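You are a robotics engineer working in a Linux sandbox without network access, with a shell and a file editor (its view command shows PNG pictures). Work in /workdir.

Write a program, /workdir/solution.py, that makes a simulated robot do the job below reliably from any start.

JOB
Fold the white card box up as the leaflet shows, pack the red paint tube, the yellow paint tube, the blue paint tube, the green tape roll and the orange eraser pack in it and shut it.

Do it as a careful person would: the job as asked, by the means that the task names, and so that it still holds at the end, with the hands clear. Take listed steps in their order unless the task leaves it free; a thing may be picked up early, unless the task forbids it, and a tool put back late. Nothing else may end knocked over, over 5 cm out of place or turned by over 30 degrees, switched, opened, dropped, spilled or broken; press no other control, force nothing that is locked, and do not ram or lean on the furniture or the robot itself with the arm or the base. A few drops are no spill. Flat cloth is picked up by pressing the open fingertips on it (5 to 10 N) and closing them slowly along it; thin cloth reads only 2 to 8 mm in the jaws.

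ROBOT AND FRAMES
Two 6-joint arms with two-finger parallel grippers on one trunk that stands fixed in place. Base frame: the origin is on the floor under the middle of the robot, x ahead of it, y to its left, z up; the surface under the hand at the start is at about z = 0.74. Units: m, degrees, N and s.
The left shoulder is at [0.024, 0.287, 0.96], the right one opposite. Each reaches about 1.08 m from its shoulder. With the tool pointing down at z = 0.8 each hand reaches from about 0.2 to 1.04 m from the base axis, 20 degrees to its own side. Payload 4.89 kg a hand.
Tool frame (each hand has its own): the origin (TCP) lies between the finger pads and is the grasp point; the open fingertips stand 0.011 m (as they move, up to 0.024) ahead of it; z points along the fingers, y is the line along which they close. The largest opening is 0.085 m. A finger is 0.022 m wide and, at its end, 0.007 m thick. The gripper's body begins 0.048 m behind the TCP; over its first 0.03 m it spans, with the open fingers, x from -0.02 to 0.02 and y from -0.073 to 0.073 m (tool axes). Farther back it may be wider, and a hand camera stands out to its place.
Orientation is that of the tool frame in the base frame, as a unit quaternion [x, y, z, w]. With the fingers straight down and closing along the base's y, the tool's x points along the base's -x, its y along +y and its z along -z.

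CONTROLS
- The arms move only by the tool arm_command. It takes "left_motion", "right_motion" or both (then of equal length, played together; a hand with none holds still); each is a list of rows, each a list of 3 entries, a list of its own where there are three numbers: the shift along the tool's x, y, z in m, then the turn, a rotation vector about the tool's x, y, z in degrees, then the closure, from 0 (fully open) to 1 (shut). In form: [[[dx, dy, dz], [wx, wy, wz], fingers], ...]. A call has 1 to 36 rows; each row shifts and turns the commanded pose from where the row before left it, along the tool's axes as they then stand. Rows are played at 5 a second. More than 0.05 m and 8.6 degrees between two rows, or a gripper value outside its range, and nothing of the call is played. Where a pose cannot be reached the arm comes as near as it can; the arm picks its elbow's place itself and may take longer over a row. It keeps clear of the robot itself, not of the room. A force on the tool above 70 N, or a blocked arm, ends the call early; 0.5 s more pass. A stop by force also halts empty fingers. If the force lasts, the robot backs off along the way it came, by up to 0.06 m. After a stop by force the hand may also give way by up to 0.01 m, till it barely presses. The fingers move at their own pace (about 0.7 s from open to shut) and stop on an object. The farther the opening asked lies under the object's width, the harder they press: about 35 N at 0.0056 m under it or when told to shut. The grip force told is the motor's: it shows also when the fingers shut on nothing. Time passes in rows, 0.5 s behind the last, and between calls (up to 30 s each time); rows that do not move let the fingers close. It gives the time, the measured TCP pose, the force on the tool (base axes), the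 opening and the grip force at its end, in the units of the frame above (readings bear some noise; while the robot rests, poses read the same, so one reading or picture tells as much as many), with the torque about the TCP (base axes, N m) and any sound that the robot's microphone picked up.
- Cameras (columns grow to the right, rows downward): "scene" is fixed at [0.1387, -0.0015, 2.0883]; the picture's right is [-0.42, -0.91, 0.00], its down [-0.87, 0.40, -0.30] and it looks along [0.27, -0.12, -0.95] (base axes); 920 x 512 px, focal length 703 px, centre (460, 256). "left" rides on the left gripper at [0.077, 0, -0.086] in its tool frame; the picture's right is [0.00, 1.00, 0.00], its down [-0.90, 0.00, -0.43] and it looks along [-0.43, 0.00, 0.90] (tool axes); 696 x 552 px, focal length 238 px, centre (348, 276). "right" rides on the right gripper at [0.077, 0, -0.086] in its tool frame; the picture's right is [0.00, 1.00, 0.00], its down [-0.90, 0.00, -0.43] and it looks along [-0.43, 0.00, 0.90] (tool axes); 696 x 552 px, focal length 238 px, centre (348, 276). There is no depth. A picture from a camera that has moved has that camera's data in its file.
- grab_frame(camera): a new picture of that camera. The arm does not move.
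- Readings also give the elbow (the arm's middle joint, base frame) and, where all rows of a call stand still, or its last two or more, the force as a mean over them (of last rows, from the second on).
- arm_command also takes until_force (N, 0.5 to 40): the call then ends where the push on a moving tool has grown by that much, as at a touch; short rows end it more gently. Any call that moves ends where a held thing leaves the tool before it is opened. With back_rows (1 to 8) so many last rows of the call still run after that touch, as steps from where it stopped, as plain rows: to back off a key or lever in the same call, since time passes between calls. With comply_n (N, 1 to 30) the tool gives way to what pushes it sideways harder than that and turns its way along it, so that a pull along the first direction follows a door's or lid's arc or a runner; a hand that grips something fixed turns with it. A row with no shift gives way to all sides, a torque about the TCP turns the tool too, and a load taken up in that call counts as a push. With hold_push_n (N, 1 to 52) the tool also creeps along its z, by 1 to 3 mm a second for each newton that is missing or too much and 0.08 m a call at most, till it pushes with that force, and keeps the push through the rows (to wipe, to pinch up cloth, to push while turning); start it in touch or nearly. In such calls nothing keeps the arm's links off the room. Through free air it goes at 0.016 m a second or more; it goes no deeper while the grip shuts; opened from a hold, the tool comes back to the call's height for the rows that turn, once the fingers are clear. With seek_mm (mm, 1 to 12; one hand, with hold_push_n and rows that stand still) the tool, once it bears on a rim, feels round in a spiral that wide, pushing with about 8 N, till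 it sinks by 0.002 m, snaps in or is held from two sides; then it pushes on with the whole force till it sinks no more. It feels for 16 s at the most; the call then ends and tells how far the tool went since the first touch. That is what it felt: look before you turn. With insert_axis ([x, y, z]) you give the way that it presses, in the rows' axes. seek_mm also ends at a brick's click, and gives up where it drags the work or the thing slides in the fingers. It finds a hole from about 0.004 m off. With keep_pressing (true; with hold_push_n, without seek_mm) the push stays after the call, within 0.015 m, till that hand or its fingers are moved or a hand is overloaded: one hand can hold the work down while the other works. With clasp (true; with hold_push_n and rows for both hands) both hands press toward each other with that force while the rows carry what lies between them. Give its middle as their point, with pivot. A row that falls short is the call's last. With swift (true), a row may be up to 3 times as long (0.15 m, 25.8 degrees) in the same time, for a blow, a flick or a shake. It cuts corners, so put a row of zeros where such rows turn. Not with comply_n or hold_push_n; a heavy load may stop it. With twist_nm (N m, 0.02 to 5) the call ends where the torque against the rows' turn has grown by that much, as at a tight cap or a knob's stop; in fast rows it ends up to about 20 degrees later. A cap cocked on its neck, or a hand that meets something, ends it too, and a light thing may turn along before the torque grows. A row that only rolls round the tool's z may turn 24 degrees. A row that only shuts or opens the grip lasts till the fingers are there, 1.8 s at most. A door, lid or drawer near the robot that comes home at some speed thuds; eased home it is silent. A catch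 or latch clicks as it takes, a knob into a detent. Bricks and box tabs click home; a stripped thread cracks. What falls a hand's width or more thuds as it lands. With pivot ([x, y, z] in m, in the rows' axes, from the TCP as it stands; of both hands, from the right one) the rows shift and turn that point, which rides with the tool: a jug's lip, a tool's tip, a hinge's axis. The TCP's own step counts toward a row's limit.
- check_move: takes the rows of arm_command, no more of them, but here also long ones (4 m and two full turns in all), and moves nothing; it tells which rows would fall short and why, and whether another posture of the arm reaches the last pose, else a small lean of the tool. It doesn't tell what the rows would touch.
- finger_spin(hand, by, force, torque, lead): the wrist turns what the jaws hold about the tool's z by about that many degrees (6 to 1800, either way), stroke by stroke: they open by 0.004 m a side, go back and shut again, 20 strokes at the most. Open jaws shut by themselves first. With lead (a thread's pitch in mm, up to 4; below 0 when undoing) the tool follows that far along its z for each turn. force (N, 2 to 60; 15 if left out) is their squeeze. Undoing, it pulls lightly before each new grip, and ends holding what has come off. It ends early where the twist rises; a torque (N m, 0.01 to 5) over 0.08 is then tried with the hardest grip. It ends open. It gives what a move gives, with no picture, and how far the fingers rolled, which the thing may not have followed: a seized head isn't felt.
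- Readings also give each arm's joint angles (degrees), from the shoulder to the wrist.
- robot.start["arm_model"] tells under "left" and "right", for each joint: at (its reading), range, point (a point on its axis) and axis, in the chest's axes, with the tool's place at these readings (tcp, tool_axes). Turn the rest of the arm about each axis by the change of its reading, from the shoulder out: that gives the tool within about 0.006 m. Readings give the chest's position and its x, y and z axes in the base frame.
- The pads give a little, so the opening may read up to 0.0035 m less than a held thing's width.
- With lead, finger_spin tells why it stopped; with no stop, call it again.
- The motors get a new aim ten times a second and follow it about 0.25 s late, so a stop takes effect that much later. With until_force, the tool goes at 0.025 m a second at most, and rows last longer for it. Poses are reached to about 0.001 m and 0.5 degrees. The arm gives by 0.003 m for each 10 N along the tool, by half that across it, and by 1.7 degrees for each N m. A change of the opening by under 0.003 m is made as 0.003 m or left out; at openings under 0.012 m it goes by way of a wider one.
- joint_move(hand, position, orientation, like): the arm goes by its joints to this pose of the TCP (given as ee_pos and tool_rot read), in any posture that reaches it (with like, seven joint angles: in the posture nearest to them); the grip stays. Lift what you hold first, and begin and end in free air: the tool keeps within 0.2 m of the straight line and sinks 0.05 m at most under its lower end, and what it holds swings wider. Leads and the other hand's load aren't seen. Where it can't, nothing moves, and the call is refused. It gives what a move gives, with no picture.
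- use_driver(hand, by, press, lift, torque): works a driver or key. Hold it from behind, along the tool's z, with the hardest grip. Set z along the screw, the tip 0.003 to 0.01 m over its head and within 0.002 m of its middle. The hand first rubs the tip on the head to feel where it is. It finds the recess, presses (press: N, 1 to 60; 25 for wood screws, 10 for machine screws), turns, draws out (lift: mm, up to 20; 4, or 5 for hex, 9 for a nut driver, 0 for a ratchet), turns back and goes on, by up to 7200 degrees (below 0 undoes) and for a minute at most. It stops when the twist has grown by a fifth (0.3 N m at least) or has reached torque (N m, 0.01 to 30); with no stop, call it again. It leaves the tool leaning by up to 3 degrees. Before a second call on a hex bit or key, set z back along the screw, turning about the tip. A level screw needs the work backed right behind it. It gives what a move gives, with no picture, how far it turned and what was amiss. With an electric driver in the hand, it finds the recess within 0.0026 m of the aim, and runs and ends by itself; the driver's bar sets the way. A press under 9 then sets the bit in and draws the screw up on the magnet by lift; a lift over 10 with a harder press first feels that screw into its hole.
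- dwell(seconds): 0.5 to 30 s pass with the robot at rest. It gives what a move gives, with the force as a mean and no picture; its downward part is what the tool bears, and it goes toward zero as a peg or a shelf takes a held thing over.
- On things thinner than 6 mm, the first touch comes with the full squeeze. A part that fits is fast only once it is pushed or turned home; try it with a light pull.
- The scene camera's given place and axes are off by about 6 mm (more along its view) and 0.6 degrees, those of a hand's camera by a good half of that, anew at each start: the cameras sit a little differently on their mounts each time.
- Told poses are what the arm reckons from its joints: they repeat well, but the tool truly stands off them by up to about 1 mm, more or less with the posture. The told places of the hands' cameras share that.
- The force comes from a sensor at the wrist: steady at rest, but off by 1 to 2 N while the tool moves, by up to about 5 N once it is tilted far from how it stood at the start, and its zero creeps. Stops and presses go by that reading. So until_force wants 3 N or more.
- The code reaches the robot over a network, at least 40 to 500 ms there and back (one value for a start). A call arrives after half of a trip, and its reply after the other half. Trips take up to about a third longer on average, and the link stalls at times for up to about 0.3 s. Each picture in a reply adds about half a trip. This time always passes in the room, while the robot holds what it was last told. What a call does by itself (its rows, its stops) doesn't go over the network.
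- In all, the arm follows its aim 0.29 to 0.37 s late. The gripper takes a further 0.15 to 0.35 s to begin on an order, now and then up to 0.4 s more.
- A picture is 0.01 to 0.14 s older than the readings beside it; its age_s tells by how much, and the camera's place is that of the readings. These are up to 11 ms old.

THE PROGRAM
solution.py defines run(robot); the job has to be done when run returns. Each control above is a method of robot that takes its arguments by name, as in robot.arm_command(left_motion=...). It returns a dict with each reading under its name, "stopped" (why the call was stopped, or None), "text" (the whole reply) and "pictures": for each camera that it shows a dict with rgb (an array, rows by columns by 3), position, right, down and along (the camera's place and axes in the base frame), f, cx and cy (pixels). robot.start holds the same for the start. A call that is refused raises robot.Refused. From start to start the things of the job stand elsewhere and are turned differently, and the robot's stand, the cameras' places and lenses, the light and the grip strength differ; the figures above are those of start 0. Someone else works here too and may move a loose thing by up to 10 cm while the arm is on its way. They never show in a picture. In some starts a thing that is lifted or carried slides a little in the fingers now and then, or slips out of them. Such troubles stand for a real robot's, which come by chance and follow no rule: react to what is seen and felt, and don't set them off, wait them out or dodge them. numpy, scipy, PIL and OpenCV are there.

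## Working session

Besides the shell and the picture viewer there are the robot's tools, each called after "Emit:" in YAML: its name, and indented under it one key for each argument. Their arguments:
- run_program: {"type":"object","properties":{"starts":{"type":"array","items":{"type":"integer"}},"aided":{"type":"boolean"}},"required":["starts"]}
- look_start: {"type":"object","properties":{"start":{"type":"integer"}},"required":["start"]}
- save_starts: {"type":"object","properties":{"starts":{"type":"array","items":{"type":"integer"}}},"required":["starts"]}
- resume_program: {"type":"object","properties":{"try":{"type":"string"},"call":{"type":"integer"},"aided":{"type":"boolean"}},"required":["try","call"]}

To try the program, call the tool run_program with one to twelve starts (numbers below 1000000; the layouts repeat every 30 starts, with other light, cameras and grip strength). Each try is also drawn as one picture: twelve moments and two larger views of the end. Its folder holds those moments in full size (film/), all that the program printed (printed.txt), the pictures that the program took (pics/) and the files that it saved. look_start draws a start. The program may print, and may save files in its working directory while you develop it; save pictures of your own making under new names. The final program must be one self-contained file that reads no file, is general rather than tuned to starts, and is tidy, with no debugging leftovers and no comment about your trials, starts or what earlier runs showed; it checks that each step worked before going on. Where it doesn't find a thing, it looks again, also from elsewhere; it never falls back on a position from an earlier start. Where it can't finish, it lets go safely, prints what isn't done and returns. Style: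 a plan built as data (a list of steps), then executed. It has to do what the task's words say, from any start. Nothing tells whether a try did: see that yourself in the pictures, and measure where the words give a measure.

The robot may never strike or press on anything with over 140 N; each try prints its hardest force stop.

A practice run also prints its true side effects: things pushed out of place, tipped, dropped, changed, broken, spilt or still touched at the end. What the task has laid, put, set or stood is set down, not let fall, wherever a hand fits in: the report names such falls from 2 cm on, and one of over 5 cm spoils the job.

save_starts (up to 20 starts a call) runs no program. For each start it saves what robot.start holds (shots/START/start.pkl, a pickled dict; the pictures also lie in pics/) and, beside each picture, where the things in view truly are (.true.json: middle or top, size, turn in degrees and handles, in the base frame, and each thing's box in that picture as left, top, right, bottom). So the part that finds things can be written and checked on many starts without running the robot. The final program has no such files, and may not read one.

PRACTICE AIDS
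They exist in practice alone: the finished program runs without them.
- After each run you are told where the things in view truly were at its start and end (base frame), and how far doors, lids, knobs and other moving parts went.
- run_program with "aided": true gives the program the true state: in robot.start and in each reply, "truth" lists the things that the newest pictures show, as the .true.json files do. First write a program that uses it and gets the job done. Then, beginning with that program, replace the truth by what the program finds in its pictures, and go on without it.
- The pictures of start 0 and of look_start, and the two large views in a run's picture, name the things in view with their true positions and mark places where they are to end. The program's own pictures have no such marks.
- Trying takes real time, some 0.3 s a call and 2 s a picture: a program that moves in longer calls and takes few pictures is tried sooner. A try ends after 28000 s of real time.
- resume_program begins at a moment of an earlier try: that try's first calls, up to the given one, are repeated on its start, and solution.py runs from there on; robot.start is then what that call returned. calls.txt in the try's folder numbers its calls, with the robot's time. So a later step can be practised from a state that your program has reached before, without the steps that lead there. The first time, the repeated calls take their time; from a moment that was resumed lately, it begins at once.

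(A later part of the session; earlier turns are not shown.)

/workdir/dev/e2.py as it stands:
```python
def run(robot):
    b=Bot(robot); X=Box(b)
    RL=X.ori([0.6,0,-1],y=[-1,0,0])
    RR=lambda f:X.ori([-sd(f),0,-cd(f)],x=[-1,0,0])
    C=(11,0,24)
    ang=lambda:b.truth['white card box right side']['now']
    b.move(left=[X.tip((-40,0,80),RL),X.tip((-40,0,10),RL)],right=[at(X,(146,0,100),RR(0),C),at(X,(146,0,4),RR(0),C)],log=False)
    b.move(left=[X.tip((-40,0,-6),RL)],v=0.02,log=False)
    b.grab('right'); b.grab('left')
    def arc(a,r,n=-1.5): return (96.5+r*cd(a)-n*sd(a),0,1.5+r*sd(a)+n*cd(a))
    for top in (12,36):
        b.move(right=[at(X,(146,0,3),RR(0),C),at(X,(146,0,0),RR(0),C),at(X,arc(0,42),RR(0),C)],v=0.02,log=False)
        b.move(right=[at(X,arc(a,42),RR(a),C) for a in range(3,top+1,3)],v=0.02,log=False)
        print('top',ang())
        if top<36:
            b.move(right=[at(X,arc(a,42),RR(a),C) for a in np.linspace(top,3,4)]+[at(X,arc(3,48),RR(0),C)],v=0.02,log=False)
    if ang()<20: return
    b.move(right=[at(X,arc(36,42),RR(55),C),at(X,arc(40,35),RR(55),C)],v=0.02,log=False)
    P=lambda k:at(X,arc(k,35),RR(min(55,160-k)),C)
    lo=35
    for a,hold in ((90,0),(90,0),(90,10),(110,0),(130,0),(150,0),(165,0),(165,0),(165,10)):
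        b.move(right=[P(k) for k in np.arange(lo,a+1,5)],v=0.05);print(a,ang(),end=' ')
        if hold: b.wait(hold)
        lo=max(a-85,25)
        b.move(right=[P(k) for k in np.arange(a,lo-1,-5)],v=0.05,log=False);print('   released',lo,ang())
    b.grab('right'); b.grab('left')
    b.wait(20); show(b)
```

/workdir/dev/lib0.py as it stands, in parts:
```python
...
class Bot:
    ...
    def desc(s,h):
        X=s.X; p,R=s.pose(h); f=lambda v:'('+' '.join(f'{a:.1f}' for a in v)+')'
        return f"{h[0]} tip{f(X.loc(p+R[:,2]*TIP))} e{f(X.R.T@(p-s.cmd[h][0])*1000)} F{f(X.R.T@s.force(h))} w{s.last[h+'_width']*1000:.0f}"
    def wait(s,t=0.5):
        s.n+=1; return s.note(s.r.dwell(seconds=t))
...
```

```bash
cd /workdir/dev
python3 - <<'E'
s=open('e2.py').read()
s=s.replace("((90,0),(90,0),(90,10),(110,0),(130,0),(150,0),(165,0),(165,0),(165,10))","((128,0),(128,5),(128,10),(128,30),(128,60),(128,120))")
s=s.replace("if hold: b.wait(hold)","for _ in range(int(np.ceil(hold/30))): b.wait(min(hold,30)); print(b.desc('right'))")
s=s.replace("lo=max(a-85,25)","lo=50")
open('e2.py','w').write(s)
E
cat lib0.py e2.py > ../solution.py
```

```text
(no output)
```

Emit:
run_program:
  starts: [8]
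  aided: true

```text
start 8: the program ran to its end; ended at 316 s after 34 calls; force stops 0; side effects: kit box is still touched; picture: runs/010_start8/film.png
truly, at the start (base frame, m): white card box middle [0.532, -0.016, 0.741], turned -93.0 degrees; red paint tube middle [0.536, 0.268, 0.75], turned 150.0 degrees; white card box inside top [0.533, -0.016, 0.743], turned -93.0 degrees; yellow paint tube middle [0.399, 0.303, 0.75], turned -117.0 degrees; blue paint tube middle [0.766, 0.25, 0.75], turned 175.0 degrees; green tape roll middle [0.626, -0.249, 0.749], turned -163.0 degrees; orange eraser pack middle [0.704, -0.205, 0.749], turned 163.0 degrees; brass post bar middle [0.642, 0.412, 0.778], turned -90.0 degrees; leather washer middle [0.585, 0.412, 0.758], turned 90.0 degrees; white card box right lid wing middle [0.707, -0.134, 0.741], turned to 0.0 degrees (shut 90.0, open 0.0); white card box right back ear middle [0.617, -0.14, 0.741], turned to 0.0 degrees (shut 90.0, open 0.0); leather washer middle [0.535, 0.412, 0.758], turned 90.0 degrees; fittings board middle [0.545, 0.412, 0.749], turned -90.0 degrees; white card box left back ear middle [0.629, 0.098, 0.741], turned to 0.0 degrees (shut 90.0, open 0.0); brass thumb nut middle [0.485, 0.412, 0.754], turned 90.0 degrees; white card box left side middle [0.538, 0.103, 0.741], turned to 0.0 degrees (shut 90.0, open 0.0)
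truly, at the end (base frame, m): white card box middle [0.533, -0.016, 0.741], turned -93.0 degrees; red paint tube middle [0.536, 0.268, 0.75], turned 150.0 degrees; white card box inside top [0.535, -0.016, 0.743], turned -93.0 degrees; yellow paint tube middle [0.399, 0.303, 0.75], turned -117.0 degrees; blue paint tube middle [0.766, 0.25, 0.75], turned 175.0 degrees; green tape roll middle [0.626, -0.249, 0.749], turned -163.0 degrees; orange eraser pack middle [0.704, -0.205, 0.749], turned 163.0 degrees; white card box right side middle [0.528, -0.119, 0.763], turned to 73.7 degrees (shut 90.0, open 0.0); white card box left side middle [0.54, 0.103, 0.741], turned to 0.0 degrees (shut 90.0, open 0.0); white card box right back ear middle [0.619, -0.124, 0.763], turned to 0.0 degrees (shut 90.0, open 0.0); white card box right front ear middle [0.434, -0.114, 0.763], turned to 0.0 degrees (shut 90.0, open 0.0); white card box back wall middle [0.625, -0.021, 0.741], turned to 0.0 degrees (shut 90.0, open 0.0); white card box front wall middle [0.442, -0.011, 0.742], turned to -0.0 degrees (shut 90.0, open 0.0); white card box left back ear middle [0.631, 0.098, 0.741], turned to 0.0 degrees (shut 90.0, open 0.0); white card box left front ear middle [0.446, 0.108, 0.742], turned to -0.0 degrees (shut 90.0, open 0.0); white card box wall top middle [0.416, -0.01, 0.742], turned to -0.0 degrees (shut 90.0, open 0.0)
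truly, parts that move: white card box right lid wing turns from 90 (shut) to 0 (open) degrees: 0 at the start, 0 to 0 on the way, 0 at the end; white card box right back ear turns from 90 (shut) to 0 (open) degrees: 0 at the start, 0 to 0 on the way, 0 at the end; white card box left back ear turns from 90 (shut) to 0 (open) degrees: 0 at the start, 0 to 0 on the way, 0 at the end; white card box left side turns from 90 (shut) to 0 (open) degrees: 0 at the start, 0 to 0 on the way, 0 at the end; white card box right side turns from 90 (shut) to 0 (open) degrees: 0 at the start, 0 to 124.8 on the way, 73.7 at the end; white card box right front ear turns from 90 (shut) to 0 (open) degrees: -0 at the start, -0 to -0 on the way, 0 at the end; white card box back wall turns from 90 (shut) to 0 (open) degrees: -0 at the start, -0 to -0 on the way, 0 at the end; white card box front wall turns from 90 (shut) to 0 (open) degrees: -0 at the start, -0 to -0 on the way, -0 at the end
top 10.2
top 34.3
[11] t=22 r tip(87.4 -0.2 25.0) e(0.7 -0.2 0.3) F(4.4 -0.1 0.0) w0 
128 122.8    released 50 63.1
[13] t=29 r tip(87.0 -0.6 25.5) e(0.4 -0.5 0.7) F(2.7 -0.4 1.3) w0 
128 123.0 r tip(87.1 -0.4 25.6) e(0.5 -0.4 0.8) F(2.3 -0.6 1.5) w0
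   released 50 71.5
[16] t=43 r tip(86.2 -0.5 25.9) e(-0.5 -0.4 1.2) F(3.2 -0.0 0.6) w0 
128 123.8 r tip(86.2 -0.3 25.9) e(-0.5 -0.3 1.2) F(3.2 0.5 0.3) w0
   released 50 72.9
[19] t=61 r tip(86.1 -0.2 25.9) e(-0.6 -0.3 1.2) F(3.6 0.7 0.4) w0 
128 124.4 r tip(85.9 -0.2 26.0) e(-0.8 -0.3 1.3) F(3.3 0.7 0.6) w0
   released 50 73.6
[22] t=100 r tip(85.4 -0.1 26.3) e(-1.3 -0.1 1.6) F(3.0 0.3 0.7) w0 
128 124.8 r tip(85.7 -0.3 26.8) e(-1.0 -0.3 2.1) F(2.3 0.3 1.2) w0
r tip(85.8 -0.4 26.8) e(-1.0 -0.4 2.1) F(2.5 0.1 1.1) w0
   released 50 73.6
[26] t=169 r tip(85.2 -0.4 26.7) e(-1.5 -0.3 2.0) F(3.4 0.1 0.2) w0 
128 124.7 r tip(85.1 -0.4 27.0) e(-1.6 -0.3 2.2) F(2.7 -0.2 0.3) w0
r tip(85.1 -0.4 27.1) e(-1.6 -0.3 2.3) F(2.9 -0.1 0.2) w0
r tip(85.1 -0.4 27.1) e(-1.6 -0.3 2.3) F(2.8 -0.2 0.3) w0
r tip(85.1 -0.4 27.1) e(-1.6 -0.3 2.3) F(2.8 -0.1 0.3) w0
   released 50 73.7
     box [0.533, -0.016, 0.741] -93.0 0 rs=74
```

```bash
cd /workdir/dev
cat > core.py <<'E'
import numpy as np
import cv2
from scipy.spatial.transform import Rotation

HANDS = ("left", "right")
UP = np.array([0.0, 0.0, 1.0])
FULL = 85.3


def vec(*a):
    return np.array(a, float)


def unit(v):
    v = np.asarray(v, float)
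    return v / np.linalg.norm(v)


def sin(d):
    return np.sin(np.radians(d))


def cos(d):
    return np.cos(np.radians(d))


def turn(axis, degrees):
    return Rotation.from_rotvec(unit(axis) * np.radians(degrees)).as_matrix()


def angle_between(a, b):
    return np.degrees(Rotation.from_matrix(a.T @ b).magnitude())


def aim(z, x):
    """Tool axes with the fingers along z and the camera on the side of x."""
    z = unit(z)
    x = unit(np.asarray(x, float) - z * np.dot(z, x))
    return np.column_stack([x, np.cross(z, x), z])


def other(hand):
    return HANDS[hand == "left"]


def own_side(hand):
    return vec(0, 1 if hand == "left" else -1, 0)


def tip_length(opening):
    return 24.2 - 61.0 * (1 - np.sqrt(1 - ((opening / 2 - 5) / 61.0) ** 2))


def way(point, R, opening=0.0, offset=(0.0, 0.0)):
    """Waypoint that puts a point of the fingertips' end plane on `point`."""
    return (np.asarray(point, float) - R @ vec(offset[0], offset[1], tip_length(opening)), R, opening)


class Arms:
    """Both arms, driven through waypoints (TCP place, tool axes, opening) in the base frame, mm."""

    def __init__(self, robot):
        self.robot = robot
        self.state = robot.start
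        self.aimed = {h: self.pose(h) for h in HANDS}
        self.opening = {h: min(self.width(h), FULL) for h in HANDS}
        self.truth = {}; self.note(robot.start); self.n = 0  #DEV

    def note(self, rep):  #DEV
        self.seen = [t["name"] for t in rep.get("truth") or []]  #DEV
        self.truth.update({t["name"]: t for t in rep.get("truth") or []})  #DEV

    def pose(self, hand):
        return (1000 * np.array(self.state[hand + "_ee_pos"]),
                Rotation.from_quat(self.state[hand + "_tool_rot"]).as_matrix())

    def tip(self, hand):
        p, R = self.pose(hand)
        return p + R[:, 2] * tip_length(self.width(hand))

    def width(self, hand):
        return 1000 * self.state[hand + "_width"]

    def force(self, hand):
        return np.array(self.state[hand + "_contact_force"])

    def wait(self, seconds):
        self.state = self.robot.dwell(seconds=seconds)
        self.note(self.state); self.n += 1  #DEV

    def picture(self, camera):
        rep = self.robot.grab_frame(camera=camera); self.note(rep); self.n += 1  #DEV
        return rep["pictures"][camera]

    def _sample(self, paths, speed, spin):
        now = {h: (*self.aimed[h], self.opening[h]) for h in paths}
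        rows = {h: [] for h in paths}
        for i in range(max(map(len, paths.values()))):
            goal = {h: path[min(i, len(path) - 1)] for h, path in paths.items()}
            count = int(np.ceil(max(max(np.linalg.norm(goal[h][0] - now[h][0]) / min(speed / 5, 48),
                                        angle_between(now[h][1], goal[h][1]) / min(spin / 5, 8.4), 0.5)
                                    for h in paths)))
            for h in paths:
                (p, R, w), (q, Q, v) = now[h], goal[h]
                roll = Rotation.from_matrix(R.T @ Q).as_rotvec()
                rows[h] += [(p + (q - p) * t, R @ Rotation.from_rotvec(roll * t).as_matrix(), w + (v - w) * t)
                            for t in np.arange(1, count + 1) / count]
            now = goal
        return rows

    def move(self, paths, speed=230.0, spin=42.0, loaded=False, **options):
        """Plays the paths; `loaded` says that the hands begin in contact, pushed off their aim."""
        if not loaded:
            self.aimed.update({h: self.pose(h) for h in paths})
        rows = self._sample(paths, speed, spin)
        for first in range(0, max(map(len, rows.values())), 36):
            motion = {}
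            for h in paths:
                motion[h + "_motion"] = []
                for q, Q, w in rows[h][first:first + 36]:
                    p, R = self.aimed[h]
                    motion[h + "_motion"].append([(R.T @ (q - p) / 1000).tolist(),
                                                  Rotation.from_matrix(R.T @ Q).as_rotvec(degrees=True).tolist(),
                                                  float(np.clip(1 - w / FULL, 0, 1))])
                    self.aimed[h], self.opening[h] = (q, Q), w
            self.state = self.robot.arm_command(**motion, **options)
            self.note(self.state); self.n += 1; devlog(self, paths)  #DEV
            if self.state["stopped"]:
                self.aimed.update({h: self.pose(h) for h in paths})
                return False
        return True
E
cat > devtools.py <<'E'
np.set_printoptions(precision=1, suppress=True, linewidth=160)
DEV = {"log": True, "job": None}
def devlog(a, paths, force=False):
    J = DEV["job"]; st = a.state["stopped"]; txt = a.state["text"]
    extra = " ".join(l for l in txt.split("\n") if any(k in l for k in ("sound", "heard", "short", "click")))[:160]
    if not (DEV["log"] or st or extra or force): return
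    f = lambda v: "(" + " ".join(f"{x:.1f}" for x in v) + ")"
    print(f"[{a.n}] t={a.state['time']:.0f}", " | ".join(
        f"{h[0]} tip{f(J.box.local(a.tip(h)))} e{f(J.box.R.T @ (a.pose(h)[0] - a.aimed[h][0]))} F{f(J.box.R.T @ a.force(h))} w{a.width(h):.1f}" for h in paths), (st or "")[:110], extra)
def show(a, tag=""):
    t = a.truth.get("white card box", {})
    print(f"   ({a.n})", tag, "box", t.get("centre"), t.get("yaw"), t.get("tilt"), " ".join(
        "".join(w[0] for w in n[15:].split()) + "=%.0f" % a.truth[n]["now"] for n in sorted(a.seen)
        if "now" in a.truth[n] and n.startswith("white") and abs(a.truth[n]["now"]) > 0.5))
def snap(a, tag="", cams=HANDS):
    for c in cams: a.picture(c)
    show(a, tag)
E
cat > fold.py <<'E'
class Box:
    """Where the box is: the middle of its floor's underside; x to its right side, y to its lid."""

    def __init__(self, origin, yaw):
        self.origin, self.yaw, self.R = np.asarray(origin, float), yaw, turn(UP, yaw)

    def at(self, x, y, z):
        return self.origin + self.R @ vec(x, y, z)

    def along(self, x, y, z=0.0):
        return self.R @ vec(x, y, z)

    def local(self, p):
        return self.R.T @ (np.asarray(p) - self.origin)


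HALF_TIP = 11.0
HALF_CARD = 1.5


class Crease:
    """A crease that lies flat on the table, with a shut hand that works on its panel from outside."""

    def __init__(self, hand, hinge, out):
        self.hinge, self.out = hinge, out
        self.side = 1 if out @ (own_side(hand) + vec(-1, 0, 0)) > 0 else -1

    def axes(self, lean):
        return aim(-sin(lean) * self.out - cos(lean) * UP, self.side * self.out)

    def corner(self, reach, height, lean=0.0):
        return way(self.hinge + reach * self.out + height * UP, self.axes(lean), 0.0, (-self.side * HALF_TIP, 0))

    def on_panel(self, angle, radius, lean):
        return self.corner(radius * cos(angle) + HALF_CARD * sin(angle),
                           radius * sin(angle) - HALF_CARD * cos(angle), lean)


class Job:
    def __init__(self, robot):
        self.arms = Arms(robot)
        self.box = None
        self.holding = None
        DEV["job"] = self  #DEV

    def locate(self):
        t = self.arms.truth["white card box"]
        self.box = Box([t["centre"][0] * 1000, t["centre"][1] * 1000, 740.0], t["yaw"])

    def hold_axes(self, hand):
        return aim(-sin(33) * own_side(hand) - cos(33) * UP, vec(-1, 0, 0))

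    def raised(self, hand, height=130.0):
        p, R = self.arms.pose(hand)
        return (vec(p[0], p[1], max(p[2], self.box.origin[2] + height)), R, self.arms.opening[hand])

    def hold(self, hand, spot, ready):
        """`hand` comes to press the card down at `spot`, while the other one goes to `ready`."""
        arms, R = self.arms, self.hold_axes(hand)
        spot = self.box.at(*spot, 0)
        arms.move({h: [self.raised(h)] for h in HANDS})
        arms.move({hand: [way(spot + 110 * UP, R), way(spot + 12 * UP, R)], other(hand): [ready, ready]})
        arms.move({hand: [way(spot - 4 * UP, R)]}, speed=30)

    def pry(self, hand, crease, length, top=45, preload=3.0):
        """Raises a flat panel by its edge: a small lift leaves it ajar, a second one gets under it."""
        arms = self.arms
        radius = length - preload
        engage = [crease.corner(length + 5, 2), crease.corner(length + 4, -2), crease.corner(radius, -2)]
        arms.move({hand: [crease.corner(length + 6, 60), crease.corner(length + 6, 6)]})
        first = np.degrees(9.0 / length)
        arc = [crease.on_panel(a, radius, a) for a in np.linspace(0, first, 5)[1:]]
        arms.move({hand: engage + arc}, speed=20)
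        show(arms, "first")  #DEV
        arms.move({hand: arc[-2::-1] + [crease.corner(length + 4, 1)]}, speed=25, loaded=True)
        show(arms, "ajar")  #DEV
        arc = [crease.on_panel(a, radius, min(a, 20)) for a in np.arange(3, top + 1, 3)]
        arms.move({hand: engage[1:] + arc}, speed=25)
        show(arms, "second")  #DEV

    def overfold(self, hand, crease, radius, angle, seconds=6):
        arms = self.arms
        arc = [crease.on_panel(a, radius, np.clip(160 - a, 0, 20)) for a in np.linspace(70, angle, 12)]
        arms.move({hand: arc}, speed=40, loaded=True)
        arms.wait(seconds)
        show(arms, "over")  #DEV
        arms.move({hand: arc[::-2] + [crease.on_panel(55, radius + 25, 20), crease.corner(radius + 15, 75, 10)]}, speed=60, loaded=True)

    def side(self, s):
        out = self.box.along(s, 0)
        hand = "left" if out[1] > 0 else "right"
        crease = Crease(hand, self.box.at(s * 96.5, 0, HALF_CARD), out)
        self.hold(other(hand), (-s * 15, 0), crease.corner(51, 100))
        snap(self.arms)  #DEV
        self.pry(hand, crease, 45)
        self.overfold(hand, crease, 35, 129)
        show(self.arms, "rest")  #DEV

    def ear_path(self, hand, s, e, angle):
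        box, lean = self.box, 75.0
        up = box.along(s * cos(lean), 0, sin(lean))
        inward = box.along(-s * sin(lean), 0, cos(lean))
        flat = box.along(0, e)
        hinge = box.at(s * 96.5, e * 65.6, HALF_CARD) + 27 * up
        R = Crease(hand, hinge, box.along(s, 0)).axes(90 - lean)

        def pushing(a, gap=0.0, radius=33.0):
            normal = cos(a) * inward - sin(a) * flat
            thick = HALF_TIP * abs(cos(a)) + 10 * abs(sin(a))
            return way(hinge + radius * (cos(a) * flat + sin(a) * inward) - (HALF_CARD + thick + gap) * normal, R)
        above = lambda w: (w[0] + 45 * up, w[1], w[2])
        start = pushing(0, 8)
        return ([above(start), start], [pushing(a) for a in np.linspace(0, angle, 16)],
                [pushing(a) for a in np.linspace(angle, 70, 7)[1:]] + [above(pushing(70))])

    def ears(self, s, first_hold):
        hand = "left" if self.box.along(s, 0)[1] > 0 else "right"
        for e, angle in ((1, 165), (-1, 155)):
            approach, sweep, back = self.ear_path(hand, s, e, angle)
            if first_hold and e == 1:
                self.hold(other(hand), (-s * 15, 0), (approach[0][0] + 30 * UP, *approach[0][1:]))
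            self.arms.move({hand: approach})
            self.arms.move({hand: sweep}, speed=60)
            self.arms.wait(5)
            snap(self.arms, "ear over")  #DEV
            self.arms.move({hand: back}, speed=80, loaded=True)
            show(self.arms, "ear rest")  #DEV
E
cat > e3.py <<'E'
def run(robot):
    J=Job(robot); J.locate(); DEV['log']=False
    J.side(1); J.side(-1)
    DEV['log']=True
    J.ears(-1,False); J.ears(1,True)
    snap(J.arms,'end')
E
cat core.py devtools.py fold.py e3.py > ../solution.py
```

```text
(no output)
```

Emit:
run_program:
  starts: [8]
  aided: true

```text
start 8: the program ran to its end; ended at 122 s after 53 calls; force stops 0; side effects: kit box is still touched; picture: runs/011_start8/film.png
truly, at the start (base frame, m): white card box middle [0.532, -0.016, 0.741], turned -93.0 degrees; red paint tube middle [0.536, 0.268, 0.75], turned 150.0 degrees; white card box inside top [0.533, -0.016, 0.743], turned -93.0 degrees; yellow paint tube middle [0.399, 0.303, 0.75], turned -117.0 degrees; blue paint tube middle [0.766, 0.25, 0.75], turned 175.0 degrees; green tape roll middle [0.626, -0.249, 0.749], turned -163.0 degrees; orange eraser pack middle [0.704, -0.205, 0.749], turned 163.0 degrees; brass post bar middle [0.642, 0.412, 0.778], turned -90.0 degrees; leather washer middle [0.585, 0.412, 0.758], turned 90.0 degrees; white card box right lid wing middle [0.707, -0.134, 0.741], turned to 0.0 degrees (shut 90.0, open 0.0); white card box right back ear middle [0.617, -0.14, 0.741], turned to 0.0 degrees (shut 90.0, open 0.0); leather washer middle [0.535, 0.412, 0.758], turned 90.0 degrees; fittings board middle [0.545, 0.412, 0.749], turned -90.0 degrees; white card box left back ear middle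 [0.629, 0.098, 0.741], turned to 0.0 degrees (shut 90.0, open 0.0); brass thumb nut middle [0.485, 0.412, 0.754], turned 90.0 degrees; white card box left side middle [0.538, 0.103, 0.741], turned to 0.0 degrees (shut 90.0, open 0.0)
truly, at the end (base frame, m): white card box middle [0.533, -0.015, 0.741], turned -93.0 degrees; red paint tube middle [0.536, 0.268, 0.75], turned 150.0 degrees; white card box inside top [0.534, -0.015, 0.743], turned -93.0 degrees; yellow paint tube middle [0.399, 0.303, 0.75], turned -117.0 degrees; blue paint tube middle [0.766, 0.25, 0.75], turned 175.0 degrees; green tape roll middle [0.626, -0.249, 0.749], turned -163.0 degrees; orange eraser pack middle [0.704, -0.205, 0.749], turned 163.0 degrees; white card box right front ear middle [0.461, -0.091, 0.773], turned to 85.6 degrees (shut 90.0, open 0.0); white card box left side middle [0.538, 0.091, 0.762], turned to 64.4 degrees (shut 90.0, open 0.0); white card box left front ear middle [0.469, 0.068, 0.774], turned to 85.5 degrees (shut 90.0, open 0.0); white card box left back ear middle [0.602, 0.064, 0.773], turned to 92.3 degrees (shut 90.0, open 0.0); white card box front wall middle [0.441, -0.011, 0.742], turned to 0.1 degrees (shut 90.0, open 0.0); white card box back wall middle [0.624, -0.02, 0.742], turned to 0.0 degrees (shut 90.0, open 0.0); white card box right side middle [0.527, -0.12, 0.762], turned to 67.5 degrees (shut 90.0, open 0.0); white card box wall top middle [0.415, -0.009, 0.742], turned to -0.0 degrees (shut 90.0, open 0.0); white card box right back ear middle [0.593, -0.1, 0.772], turned to 92.2 degrees (shut 90.0, open 0.0)
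truly, parts that move: white card box right lid wing turns from 90 (shut) to 0 (open) degrees: 0 at the start, 0 to 0 on the way, 0 at the end; white card box right back ear turns from 90 (shut) to 0 (open) degrees: 0 at the start, 0 to 157.3 on the way, 92.2 at the end; white card box left back ear turns from 90 (shut) to 0 (open) degrees: 0 at the start, 0 to 157.6 on the way, 92.3 at the end; white card box left side turns from 90 (shut) to 0 (open) degrees: 0 at the start, 0 to 126 on the way, 64.4 at the end; white card box front wall turns from 90 (shut) to 0 (open) degrees: -0 at the start, -0 to 0.1 on the way, 0.1 at the end; white card box back wall turns from 90 (shut) to 0 (open) degrees: -0 at the start, -0 to -0 on the way, 0 at the end; white card box wall top turns from 90 (shut) to 0 (open) degrees: -0 at the start, -0 to -0 on the way, -0 at the end; white card box right side turns from 90 (shut) to 0 (open) degrees: 0 at the start, 0 to 126.5 on the way, 67.5 at the end
-93.0 0 rs=1
   (9) second box [0.532, -0.015, 0.741] -93.0 0 rs=41
   (11) over box [0.532, -0.015, 0.741] -93.0 0 rs=126
   (12) rest box [0.532, -0.015, 0.741] -93.0 0 rs=74
   (17)  box [0.532, -0.015, 0.741] -93.0 0 rs=63
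   (19) first box [0.532, -0.016, 0.741] -93.0 0 ls=8 rs=63
   (20) ajar box [0.533, -0.016, 0.741] -93.0 0 ls=1 rs=63
   (21) second box [0.533, -0.016, 0.741] -93.0 0 ls=42 rs=63
   (23) over box [0.533, -0.016, 0.741] -93.0 0 ls=126 rs=63
   (24) rest box [0.533, -0.016, 0.741] -93.0 0 ls=73 rs=63
[25] t=61 l tip(-123.0 98.0 21.6) e(0.4 -0.4 -0.7) F(-0.2 0.5 0.8) w0.0  
[26] t=65 l tip(-81.4 37.9 33.5) e(0.0 0.3 0.1) F(0.2 1.1 0.4) w0.0  
   (29) ear over box [0.533, -0.016, 0.741] -93.0 0 lbe=158 ls=66 rs=63
[30] t=73 l tip(-90.4 90.0 77.8) e(-0.5 -0.7 0.0) F(-0.0 0.2 -0.1) w0.0  
   (30) ear rest box [0.533, -0.016, 0.741] -93.0 0 lbe=92 ls=66 rs=63
[31] t=75 l tip(-123.3 -98.4 22.2) e(0.1 0.2 -0.1) F(-0.5 0.9 0.1) w0.0  
[32] t=79 l tip(-76.2 -42.1 34.9) e(0.2 0.3 0.1) F(0.4 -1.0 0.6) w0.0  
   (35) ear over box [0.533, -0.016, 0.741] -93.0 0 lbe=92 lfe=146 ls=69 rs=63
[36] t=88 l tip(-90.3 -90.7 77.6) e(-0.3 -0.0 -0.2) F(-0.6 0.3 -0.2) w0.0  
   (36) ear rest box [0.533, -0.016, 0.741] -93.0 0 lbe=92 lfe=86 ls=67 rs=63
[37] t=89 l tip(-90.3 -91.0 107.0) e(0.0 -0.3 0.2) F(-0.1 0.1 -0.1) w0.0 | r tip(14.4 0.4 102.2) e(-1.4 -0.8 -7.7) F(0.0 -0.4 -0.7) w0.0  
[38] t=93 l tip(-14.4 1.0 11.4) e(0.5 1.0 -0.6) F(-0.5 -0.6 1.2) w0.0 | r tip(134.4 98.8 95.8) e(-0.5 0.4 0.1) F(-0.2 -0.3 -0.5) w0.0  
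[39] t=94 l tip(-15.4 0.6 3.9) e(-0.5 0.4 7.8) F(0.2 -0.4 17.9) w0.0  
[40] t=95 r tip(123.1 98.8 21.7) e(-0.3 0.2 -0.6) F(0.3 -0.4 0.1) w0.0  
[41] t=99 r tip(80.9 38.0 33.6) e(-0.6 0.4 0.2) F(-0.1 0.9 0.1) w0.0  
   (44) ear over box [0.533, -0.015, 0.741] -93.0 0 lbe=92 lfe=86 ls=64 rbe=157 rs=66
[45] t=108 r tip(90.4 90.7 78.0) e(0.5 -0.1 0.2) F(-0.2 0.2 -0.6) w0.0  
   (45) ear rest box [0.533, -0.015, 0.741] -93.0 0 lbe=92 lfe=86 ls=64 rbe=92 rs=66
[46] t=109 r tip(124.0 -98.2 22.3) e(0.6 0.4 0.0) F(0.1 0.0 -0.3) w0.0  
[47] t=113 r tip(75.5 -42.7 35.2) e(-0.7 -0.3 0.4) F(0.2 -1.1 -0.1) w0.0  
   (50) ear over box [0.533, -0.015, 0.741] -93.0 0 lbe=92 lfe=86 ls=64 rbe=92 rfe=147 rs=69
[51] t=122 r tip(89.9 -91.3 77.7) e(-0.1 -0.6 -0.1) F(-0.3 -0.1 -0.2) w0.0  
   (51) ear rest box [0.533, -0.015, 0.741] -93.0 0 lbe=92 lfe=86 ls=64 rbe=92 rfe=86 rs=68
   (53) end box [0.533, -0.015, 0.741] -93.0 0 lbe=92 lfe=86 ls=64 rbe=92 rfe=86 rs=68
```

```bash
cd /workdir; cat > dev/mont.py <<'E'
import sys,glob
from PIL import Image
# usage: mont.py RUNPREFIX i j k ... (indices into sorted pics; f3 = film frame 3) [s=scale]
d=glob.glob(f'/workdir/runs/{sys.argv[1]}_*')[0]
P=sorted(glob.glob(d+'/pics/*.png')); F=sorted(glob.glob(d+'/film/*.png'))
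sc=1.0; cols=2; fs=[]
for a in sys.argv[2:]:
    if a.startswith('s='): sc=float(a[2:])
    elif a.startswith('c='): cols=int(a[2:])
    elif a[0]=='f': fs.append(F[int(a[1:])])
    else: fs.append(P[int(a)])
ims=[Image.open(f).convert('RGB') for f in fs]; ims=[i.resize((int(i.width*sc),int(i.height*sc)),Image.LANCZOS) for i in ims]
w=max(i.width for i in ims); h=max(i.height for i in ims); cols=min(cols,len(ims))
W=Image.new('RGB',(w*cols,h*((len(ims)+cols-1)//cols)))
for k,i in enumerate(ims): W.paste(i,((k%cols)*w,(k//cols)*h))
W.save('/workdir/pics/m.png'); print([f.split('/')[-1] for f in fs],len(P))
E
python3 dev/mont.py 011 -2 -1 -4 -3 s=0.8; tail -3 runs/011_start8/calls.txt
```

```text
['069_left.png', '070_right.png', '065_left.png', '066_right.png'] 17
51 121.7 s arm_command
52 121.7 s grab_frame
53 121.9 s grab_frame
```

View /workdir/pics/m.png

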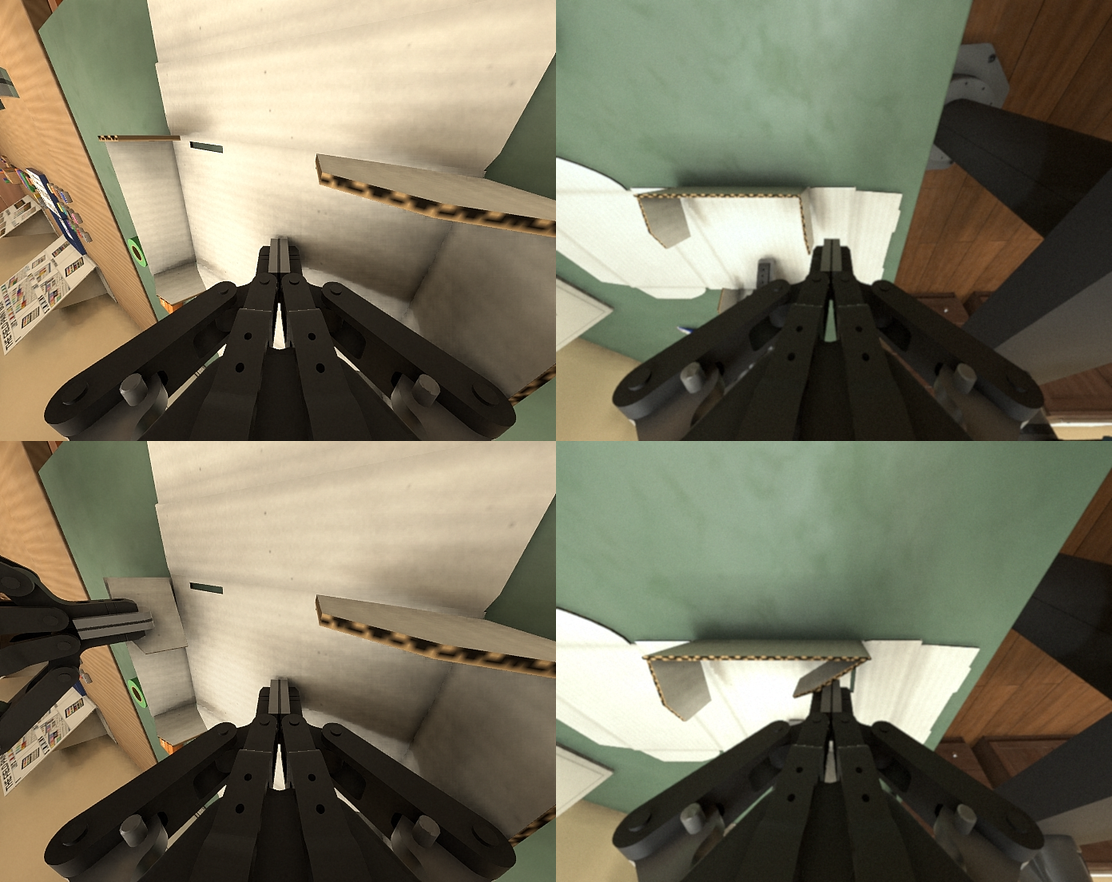

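```bash
cd /workdir/dev; cat >> fold.py <<'E'

    def front(self):
        arms, box = self.arms, self.box
        out = box.along(0, -1)
        hand = "left" if out[1] > 0.3 else "right"
        crease = Crease(hand, box.at(0, -69, HALF_CARD), out)
        self.hold(other(hand), (0, 95), crease.corner(101, 100))
        snap(self.arms)  #DEV
        self.pry(hand, crease, 95.3, top=48, preload=4.0)
        for a, r in ((55, 86), (62, 82), (70, 80), (80, 80), (90, 80)):
            arms.move({hand: [crease.on_panel(a, r, 20)]}, speed=40, loaded=True)
            show(arms, a)  #DEV
        snap(self.arms)  #DEV
E
cat > e3.py <<'E'
def run(robot):
    J=Job(robot); J.locate()
    J.front()
E
cat core.py devtools.py fold.py e3.py > ../solution.py
```

```text
(no output)
```

Emit:
resume_program:
  try: "011_start8"
  call: 53
  aided: true

```text
start 8: the program ran to its end; ended at 145 s after 16 calls; force stops 0; side effects: kit box inner is still touched; kit box back is still touched; picture: runs/012_start8/film.png
truly, at the start (base frame, m): white card box middle [0.532, -0.016, 0.741], turned -93.0 degrees; red paint tube middle [0.536, 0.268, 0.75], turned 150.0 degrees; white card box inside top [0.533, -0.016, 0.743], turned -93.0 degrees; yellow paint tube middle [0.399, 0.303, 0.75], turned -117.0 degrees; blue paint tube middle [0.766, 0.25, 0.75], turned 175.0 degrees; green tape roll middle [0.626, -0.249, 0.749], turned -163.0 degrees; orange eraser pack middle [0.704, -0.205, 0.749], turned 163.0 degrees; brass post bar middle [0.642, 0.412, 0.778], turned -90.0 degrees; leather washer middle [0.585, 0.412, 0.758], turned 90.0 degrees; white card box right lid wing middle [0.707, -0.134, 0.741], turned to 0.0 degrees (shut 90.0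, open 0.0); white card box right back ear middle [0.617, -0.14, 0.741], turned to 0.0 degrees (shut 90.0, open 0.0); leather washer middle [0.535, 0.412, 0.758], turned 90.0 degrees; fittings board middle [0.545, 0.412, 0.749], turned -90.0 degrees; white card box left back ear middle [0.629, 0.098, 0.741], turned to 0.0 degrees (shut 90.0, open 0.0); brass thumb nut middle [0.485, 0.412, 0.754], turned 90.0 degrees; white card box left side middle [0.538, 0.103, 0.741], turned to 0.0 degrees (shut 90.0, open 0.0)
truly, at the end (base frame, m): white card box middle [0.537, -0.016, 0.754], turned -93.0 degrees; red paint tube middle [0.536, 0.268, 0.75], turned 150.0 degrees; white card box inside top [0.539, -0.016, 0.755], turned -93.0 degrees; yellow paint tube middle [0.399, 0.303, 0.75], turned -117.0 degrees; blue paint tube middle [0.766, 0.25, 0.75], turned 175.0 degrees; green tape roll middle [0.626, -0.249, 0.749], turned -163.0 degrees; orange eraser pack middle [0.704, -0.205, 0.749], turned 163.0 degrees; white card box inner wall middle [0.462, -0.012, 0.839], turned to -0.3 degrees (shut 90.0, open 0.0); white card box back wall middle [0.627, -0.021, 0.741], turned to 10.2 degrees (shut 90.0, open 0.0); white card box wall top middle [0.464, -0.012, 0.814], turned to 1.4 degrees (shut 90.0, open 0.0); white card box front wall middle [0.467, -0.012, 0.788], turned to 74.0 degrees (shut 90.0, open 0.0); white card box left back ear middle [0.61, 0.064, 0.773], turned to 92.1 degrees (shut 90.0, open 0.0); white card box lid middle [0.714, -0.025, 0.742], turned to 0.0 degrees (shut 90.0, open 0.0); white card box right front ear middle [0.471, -0.091, 0.797], turned to 85.5 degrees (shut 90.0, open 0.0); white card box left front ear middle [0.48, 0.068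, 0.798], turned to 85.5 degrees (shut 90.0, open 0.0); white card box right back ear middle [0.602, -0.101, 0.772], turned to 91.9 degrees (shut 90.0, open 0.0)
truly, parts that move: white card box right lid wing turns from 90 (shut) to 0 (open) degrees: 0 at the start, 0 to 0 on the way, 0 at the end; white card box right back ear turns from 90 (shut) to 0 (open) degrees: 0 at the start, 0 to 157.3 on the way, 91.9 at the end; white card box left back ear turns from 90 (shut) to 0 (open) degrees: 0 at the start, 0 to 157.6 on the way, 92.1 at the end; white card box left side turns from 90 (shut) to 0 (open) degrees: 0 at the start, 0 to 126 on the way, 64.4 at the end; white card box front wall turns from 90 (shut) to 0 (open) degrees: -0 at the start, -0 to 74 on the way, 74 at the end; white card box back wall turns from 90 (shut) to 0 (open) degrees: -0 at the start, -0 to 12.2 on the way, 10.2 at the end; white card box wall top turns from 90 (shut) to 0 (open) degrees: -0 at the start, -0 to 12.3 on the way, 1.4 at the end; white card box right side turns from 90 (shut) to 0 (open) degrees: 0 at the start, 0 to 126.5 on the way, 67.5 at the end
[1] t=123 l tip(-14.0 -0.3 102.0) e(1.1 0.3 -7.8) F(-0.1 0.4 0.7) w0.0 | r tip(90.9 -91.9 106.8) e(0.1 0.1 0.0) F(0.4 -0.3 -0.7) w0.0  
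[2] t=127 l tip(0.3 94.7 12.2) e(0.3 -0.3 0.2) F(-0.3 -0.0 1.0) w0.0 | r tip(-0.1 -179.7 102.2) e(0.0 1.3 0.7) F(0.1 0.2 -0.1) w0.0  
[3] t=128 l tip(-0.1 95.2 4.0) e(-0.2 0.2 8.0) F(-1.1 -4.5 18.9) w0.0  
   (5)  box [0.534, -0.015, 0.741] -93.0 0 lbe=92 ls=64 rbe=92 rs=68
[6] t=130 r tip(-0.1 -182.3 7.0) e(-0.2 -0.9 -0.5) F(0.5 0.2 0.2) w0.0  
[7] t=132 r tip(0.8 -172.3 7.4) e(0.8 -1.2 -0.2) F(0.1 -4.2 -0.8) w0.0  
   (7) first box [0.535, -0.016, 0.744] -93.0 2 bw=2 lbe=92 ls=64 rbe=92
[8] t=134 r tip(-0.0 -178.9 3.2) e(0.1 0.3 0.7) F(0.2 0.3 0.1) w0.0  
   (8) ajar box [0.535, -0.016, 0.741] -93.0 0 lbe=92 ls=64 rbe=92
[9] t=139 r tip(0.1 -142.9 64.2) e(0.1 -1.3 -0.3) F(0.6 -4.5 1.0) w0.0  
   (9) second box [0.536, -0.016, 0.743] -93.0 2 bw=2 fw=32 iw=11 lbe=92 lfe=86 rbe=92 rfe=86 wt=12
[10] t=140 r tip(-0.3 -130.2 67.1) e(-0.4 -0.2 -0.2) F(0.7 -3.2 0.0) w0.0  
   (10) 55 box [0.537, -0.016, 0.752] -93.0 9 bw=9 fw=34 iw=6 lbe=92 lfe=86 rbe=92 rfe=86 wt=7
[11] t=141 r tip(-0.3 -119.9 68.8) e(-0.3 -0.6 -0.6) F(1.0 -2.3 -0.5) w0.0  
   (11) 62 box [0.537, -0.016, 0.755] -93.0 12 bw=12 fw=36 iw=6 lbe=92 lfe=86 rbe=92 rfe=86 wt=7
[12] t=142 r tip(-0.0 -107.8 72.2) e(-0.0 0.4 -0.1) F(-0.3 -2.6 -0.3) w0.0  
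   (12) 70 box [0.537, -0.016, 0.756] -93.0 12 bw=12 fw=42 iw=6 lbe=94 lfe=86 rbe=92 rfe=86 wt=8
[13] t=143 r tip(0.3 -96.0 75.7) e(0.2 -1.1 -0.5) F(-0.6 -3.9 0.6) w0.0  
   (13) 80 box [0.537, -0.016, 0.755] -93.0 11 bw=11 fw=57 lbe=92 lfe=86 rbe=92 rfe=86 wt=2
[14] t=144 r tip(0.4 -81.8 77.3) e(0.4 -0.9 -0.4) F(-0.4 -3.7 0.0) w0.0  
   (14) 90 box [0.537, -0.016, 0.754] -93.0 10 bw=10 fw=74 lbe=92 lfe=86 rbe=92 rfe=86 wt=1
   (16)  box [0.537, -0.016, 0.754] -93.0 10 bw=10 fw=74 lbe=92 lfe=86 rbe=92 rfe=86 wt=1
```

```bash
cd /workdir/dev; python3 - <<'E'
s=open('fold.py').read()
i=s.index("    def front(self):")
s=s[:i]+'''    def front(self):
        arms, box = self.arms, self.box
        out = box.along(0, -1)
        hand = "left" if out[1] > 0.3 else "right"
        crease = Crease(hand, box.at(0, -69, HALF_CARD), out)
        self.hold(other(hand), (5, 35), crease.corner(101, 100))
        snap(self.arms)  #DEV
        self.pry(hand, crease, 95.3, top=48, preload=4.0)
        for a, r in ((55, 86), (62, 82), (70, 80), (80, 80), (90, 80)):
            arms.move({hand: [crease.on_panel(a, r, 20)]}, speed=40, loaded=True)
            show(arms, a)  #DEV
        snap(self.arms)  #DEV
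        self.roll_over(hand, crease)

    def roll_over(self, hand, crease):
        arms, box = self.arms, self.box
        top = Crease(hand, box.at(0, -69, 46.8), box.along(0, -1))
        for a in (100, 115, 130, 145, 160, 175):
            arms.move({hand: [top.on_panel(a, 34, np.clip(165 - a, 0, 20))]}, speed=40, loaded=True)
            show(arms, a)  #DEV
        snap(self.arms)  #DEV
'''
s=s.replace("-sin(33) * own_side(hand) - cos(33) * UP","-sin(28) * own_side(hand) - cos(28) * UP")
open('fold.py','w').write(s)
E
cat core.py devtools.py fold.py e3.py > ../solution.py
```

```text
(no output)
```

Emit:
resume_program:
  try: "011_start8"
  call: 53
  aided: true

```text
start 8: the program ran to its end; ended at 152 s after 24 calls; force stops 0; side effects: kit box is still touched; kit box inner is still touched; picture: runs/013_start8/film.png
truly, at the start (base frame, m): white card box middle [0.532, -0.016, 0.741], turned -93.0 degrees; red paint tube middle [0.536, 0.268, 0.75], turned 150.0 degrees; white card box inside top [0.533, -0.016, 0.743], turned -93.0 degrees; yellow paint tube middle [0.399, 0.303, 0.75], turned -117.0 degrees; blue paint tube middle [0.766, 0.25, 0.75], turned 175.0 degrees; green tape roll middle [0.626, -0.249, 0.749], turned -163.0 degrees; orange eraser pack middle [0.704, -0.205, 0.749], turned 163.0 degrees; brass post bar middle [0.642, 0.412, 0.778], turned -90.0 degrees; leather washer middle [0.585, 0.412, 0.758], turned 90.0 degrees; white card box right lid wing middle [0.707, -0.134, 0.741], turned to 0.0 degrees (shut 90.0, open 0.0); white card box right back ear middle [0.617, -0.14, 0.741], turned to 0.0 degrees (shut 90.0, open 0.0); leather washer middle [0.535, 0.412, 0.758], turned 90.0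 degrees; fittings board middle [0.545, 0.412, 0.749], turned -90.0 degrees; white card box left back ear middle [0.629, 0.098, 0.741], turned to 0.0 degrees (shut 90.0, open 0.0); brass thumb nut middle [0.485, 0.412, 0.754], turned 90.0 degrees; white card box left side middle [0.538, 0.103, 0.741], turned to 0.0 degrees (shut 90.0, open 0.0)
truly, at the end (base frame, m): white card box middle [0.536, -0.015, 0.741], turned -92.0 degrees; red paint tube middle [0.536, 0.268, 0.75], turned 150.0 degrees; yellow paint tube middle [0.399, 0.303, 0.75], turned -117.0 degrees; blue paint tube middle [0.766, 0.25, 0.75], turned 175.0 degrees; green tape roll middle [0.626, -0.249, 0.749], turned -163.0 degrees; orange eraser pack middle [0.704, -0.205, 0.749], turned 163.0 degrees; white card box inner wall middle [0.506, -0.014, 0.802], turned to 10.2 degrees (shut 90.0, open 0.0); white card box wall top middle [0.486, -0.013, 0.786], turned to 21.3 degrees (shut 90.0, open 0.0); white card box front wall middle [0.476, -0.013, 0.763], turned to 111.4 degrees (shut 90.0, open 0.0); white card box back wall middle [0.628, -0.018, 0.742], turned to 0.0 degrees (shut 90.0, open 0.0); white card box left back ear middle [0.604, 0.069, 0.774], turned to 92.3 degrees (shut 90.0, open 0.0); white card box right back ear middle [0.598, -0.103, 0.774], turned to 92.1 degrees (shut 90.0, open 0.0); white card box left side middle [0.54, 0.093, 0.761], turned to 59.3 degrees (shut 90.0, open 0.0); white card box left front ear middle [0.499, 0.082, 0.768], turned to 150.3 degrees (shut 90.0, open 0.0); white card box right front ear middle [0.493, -0.11, 0.768], turned to 151.1 degrees (shut 90.0, open 0.0); white card box right side middle [0.533, -0.123, 0.761], turned to 59.6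 degrees (shut 90.0, open 0.0)
truly, parts that move: white card box right lid wing turns from 90 (shut) to 0 (open) degrees: 0 at the start, 0 to 0 on the way, 0 at the end; white card box right back ear turns from 90 (shut) to 0 (open) degrees: 0 at the start, 0 to 92.2 on the way, 92.1 at the end; white card box left back ear turns from 90 (shut) to 0 (open) degrees: 0 at the start, 0 to 92.3 on the way, 92.3 at the end; white card box left side turns from 90 (shut) to 0 (open) degrees: 0 at the start, 0 to 64.4 on the way, 59.3 at the end; white card box right front ear turns from 90 (shut) to 0 (open) degrees: 85.6 at the start, 85.5 to 151.5 on the way, 151.1 at the end; white card box left front ear turns from 90 (shut) to 0 (open) degrees: 85.5 at the start, 85.5 to 150.5 on the way, 150.3 at the end; white card box front wall turns from 90 (shut) to 0 (open) degrees: 0.1 at the start, 0.1 to 111.4 on the way, 111.4 at the end; white card box back wall turns from 90 (shut) to 0 (open) degrees: 0 at the start, 0 to 0 on the way, 0 at the end
box [0.534, -0.015, 0.741] -93.0 0 fw=3 iw=1 lbe=92 lfe=86 ls=64 rbe=92 rs=68 wt=1
[8] t=134 r tip(0.1 -179.5 2.0) e(0.1 -0.2 -0.5) F(0.3 0.4 -0.1) w0.0  
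   (8) ajar box [0.534, -0.015, 0.741] -93.0 0 iw=1 lbe=92 lfe=86 ls=64 rbe=92 rs=68 wt=1
[9] t=139 r tip(0.0 -142.0 64.8) e(0.2 -0.4 0.2) F(1.0 -3.1 -0.6) w0.0  
   (9) second box [0.535, -0.016, 0.741] -93.0 0 fw=39 iw=8 lbe=92 lfe=86 ls=64 rbe=92 rs=68 wt=9
[10] t=140 r tip(-0.1 -130.3 67.4) e(0.0 -0.4 0.0) F(1.6 -3.3 -0.6) w0.0  
   (10) 55 box [0.535, -0.016, 0.741] -93.0 0 fw=47 iw=8 lbe=92 lfe=86 ls=64 rbe=92 rs=68 wt=9
[11] t=141 r tip(-0.2 -119.8 69.7) e(-0.1 -0.6 0.2) F(0.3 -3.2 -0.1) w0.0  
   (11) 62 box [0.535, -0.016, 0.741] -93.0 0 fw=54 iw=8 lbe=92 lfe=86 ls=64 rbe=92 rfe=86 wt=9
[12] t=142 r tip(-0.0 -108.9 73.1) e(0.1 -0.8 0.7) F(0.3 -2.8 0.1) w0.0  
   (12) 70 box [0.535, -0.016, 0.741] -93.0 0 fw=62 iw=7 lbe=92 lfe=86 ls=64 rbe=92 rfe=86 wt=8
[13] t=143 r tip(0.1 -95.4 76.8) e(0.2 -0.7 0.5) F(0.1 -2.8 0.2) w0.0  
   (13) 80 box [0.535, -0.016, 0.741] -93.0 0 fw=73 iw=7 lbe=92 lfe=86 ls=64 rbe=92 rfe=86 wt=8
[14] t=144 r tip(0.0 -80.6 77.8) e(0.1 0.2 0.0) F(0.7 -2.4 -0.6) w0.0  
   (14) 90 box [0.535, -0.016, 0.741] -93.0 0 fw=84 iw=6 lbe=92 lfe=86 ls=64 rbe=92 rfe=87 wt=7
   (16)  box [0.535, -0.016, 0.741] -93.0 0 fw=84 iw=6 lbe=92 lfe=86 ls=64 rbe=92 rfe=87 wt=7
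[17] t=146 r tip(-0.3 -75.7 77.4) e(-0.2 -0.8 0.6) F(1.0 -2.1 0.5) w0.0  
   (17) 100 box [0.535, -0.016, 0.741] -93.0 0 fw=88 iw=6 lbe=92 lfe=89 ls=64 rbe=92 rfe=88 wt=7
[18] t=147 r tip(-0.4 -69.2 76.9) e(-0.2 -2.9 2.4) F(2.0 -10.1 7.0) w0.0  
   (18) 115 box [0.535, -0.016, 0.741] -93.0 0 fw=96 lbe=92 lfe=104 ls=64 rbe=92 rfe=105 wt=2
[19] t=148 r tip(-0.5 -64.0 74.3) e(-0.3 -5.3 4.3) F(3.2 -18.4 11.5) w0.0  
   (19) 130 box [0.535, -0.015, 0.741] -93.0 0 fw=104 iw=-7 lbe=92 lfe=130 ls=63 rbe=92 rfe=138 wt=-3
[20] t=149 r tip(-0.5 -52.5 65.2) e(-0.3 -0.2 1.4) F(0.8 -2.7 3.5) w0.0  
   (20) 145 box [0.536, -0.015, 0.741] -92.0 0 fw=105 iw=6 lbe=92 lfe=136 ls=62 rbe=92 rfe=138 wt=9
[21] t=150 r tip(-0.8 -48.9 61.3) e(-0.6 -0.5 2.4) F(0.4 -5.0 5.9) w0.0  
   (21) 160 box [0.536, -0.015, 0.741] -92.0 0 fw=109 iw=9 lbe=92 lfe=148 ls=62 rbe=92 rfe=150 wt=13
[22] t=151 r tip(-1.1 -45.3 57.7) e(-0.7 0.7 6.4) F(3.0 -3.8 13.8) w0.0  
   (22) 175 box [0.536, -0.015, 0.741] -92.0 0 fw=111 iw=10 lbe=92 lfe=150 ls=60 rbe=92 rfe=152 wt=22
   (24)  box [0.536, -0.015, 0.741] -92.0 0 fw=111 iw=10 lbe=92 lfe=150 ls=59 rbe=92 rfe=151 wt=21
```

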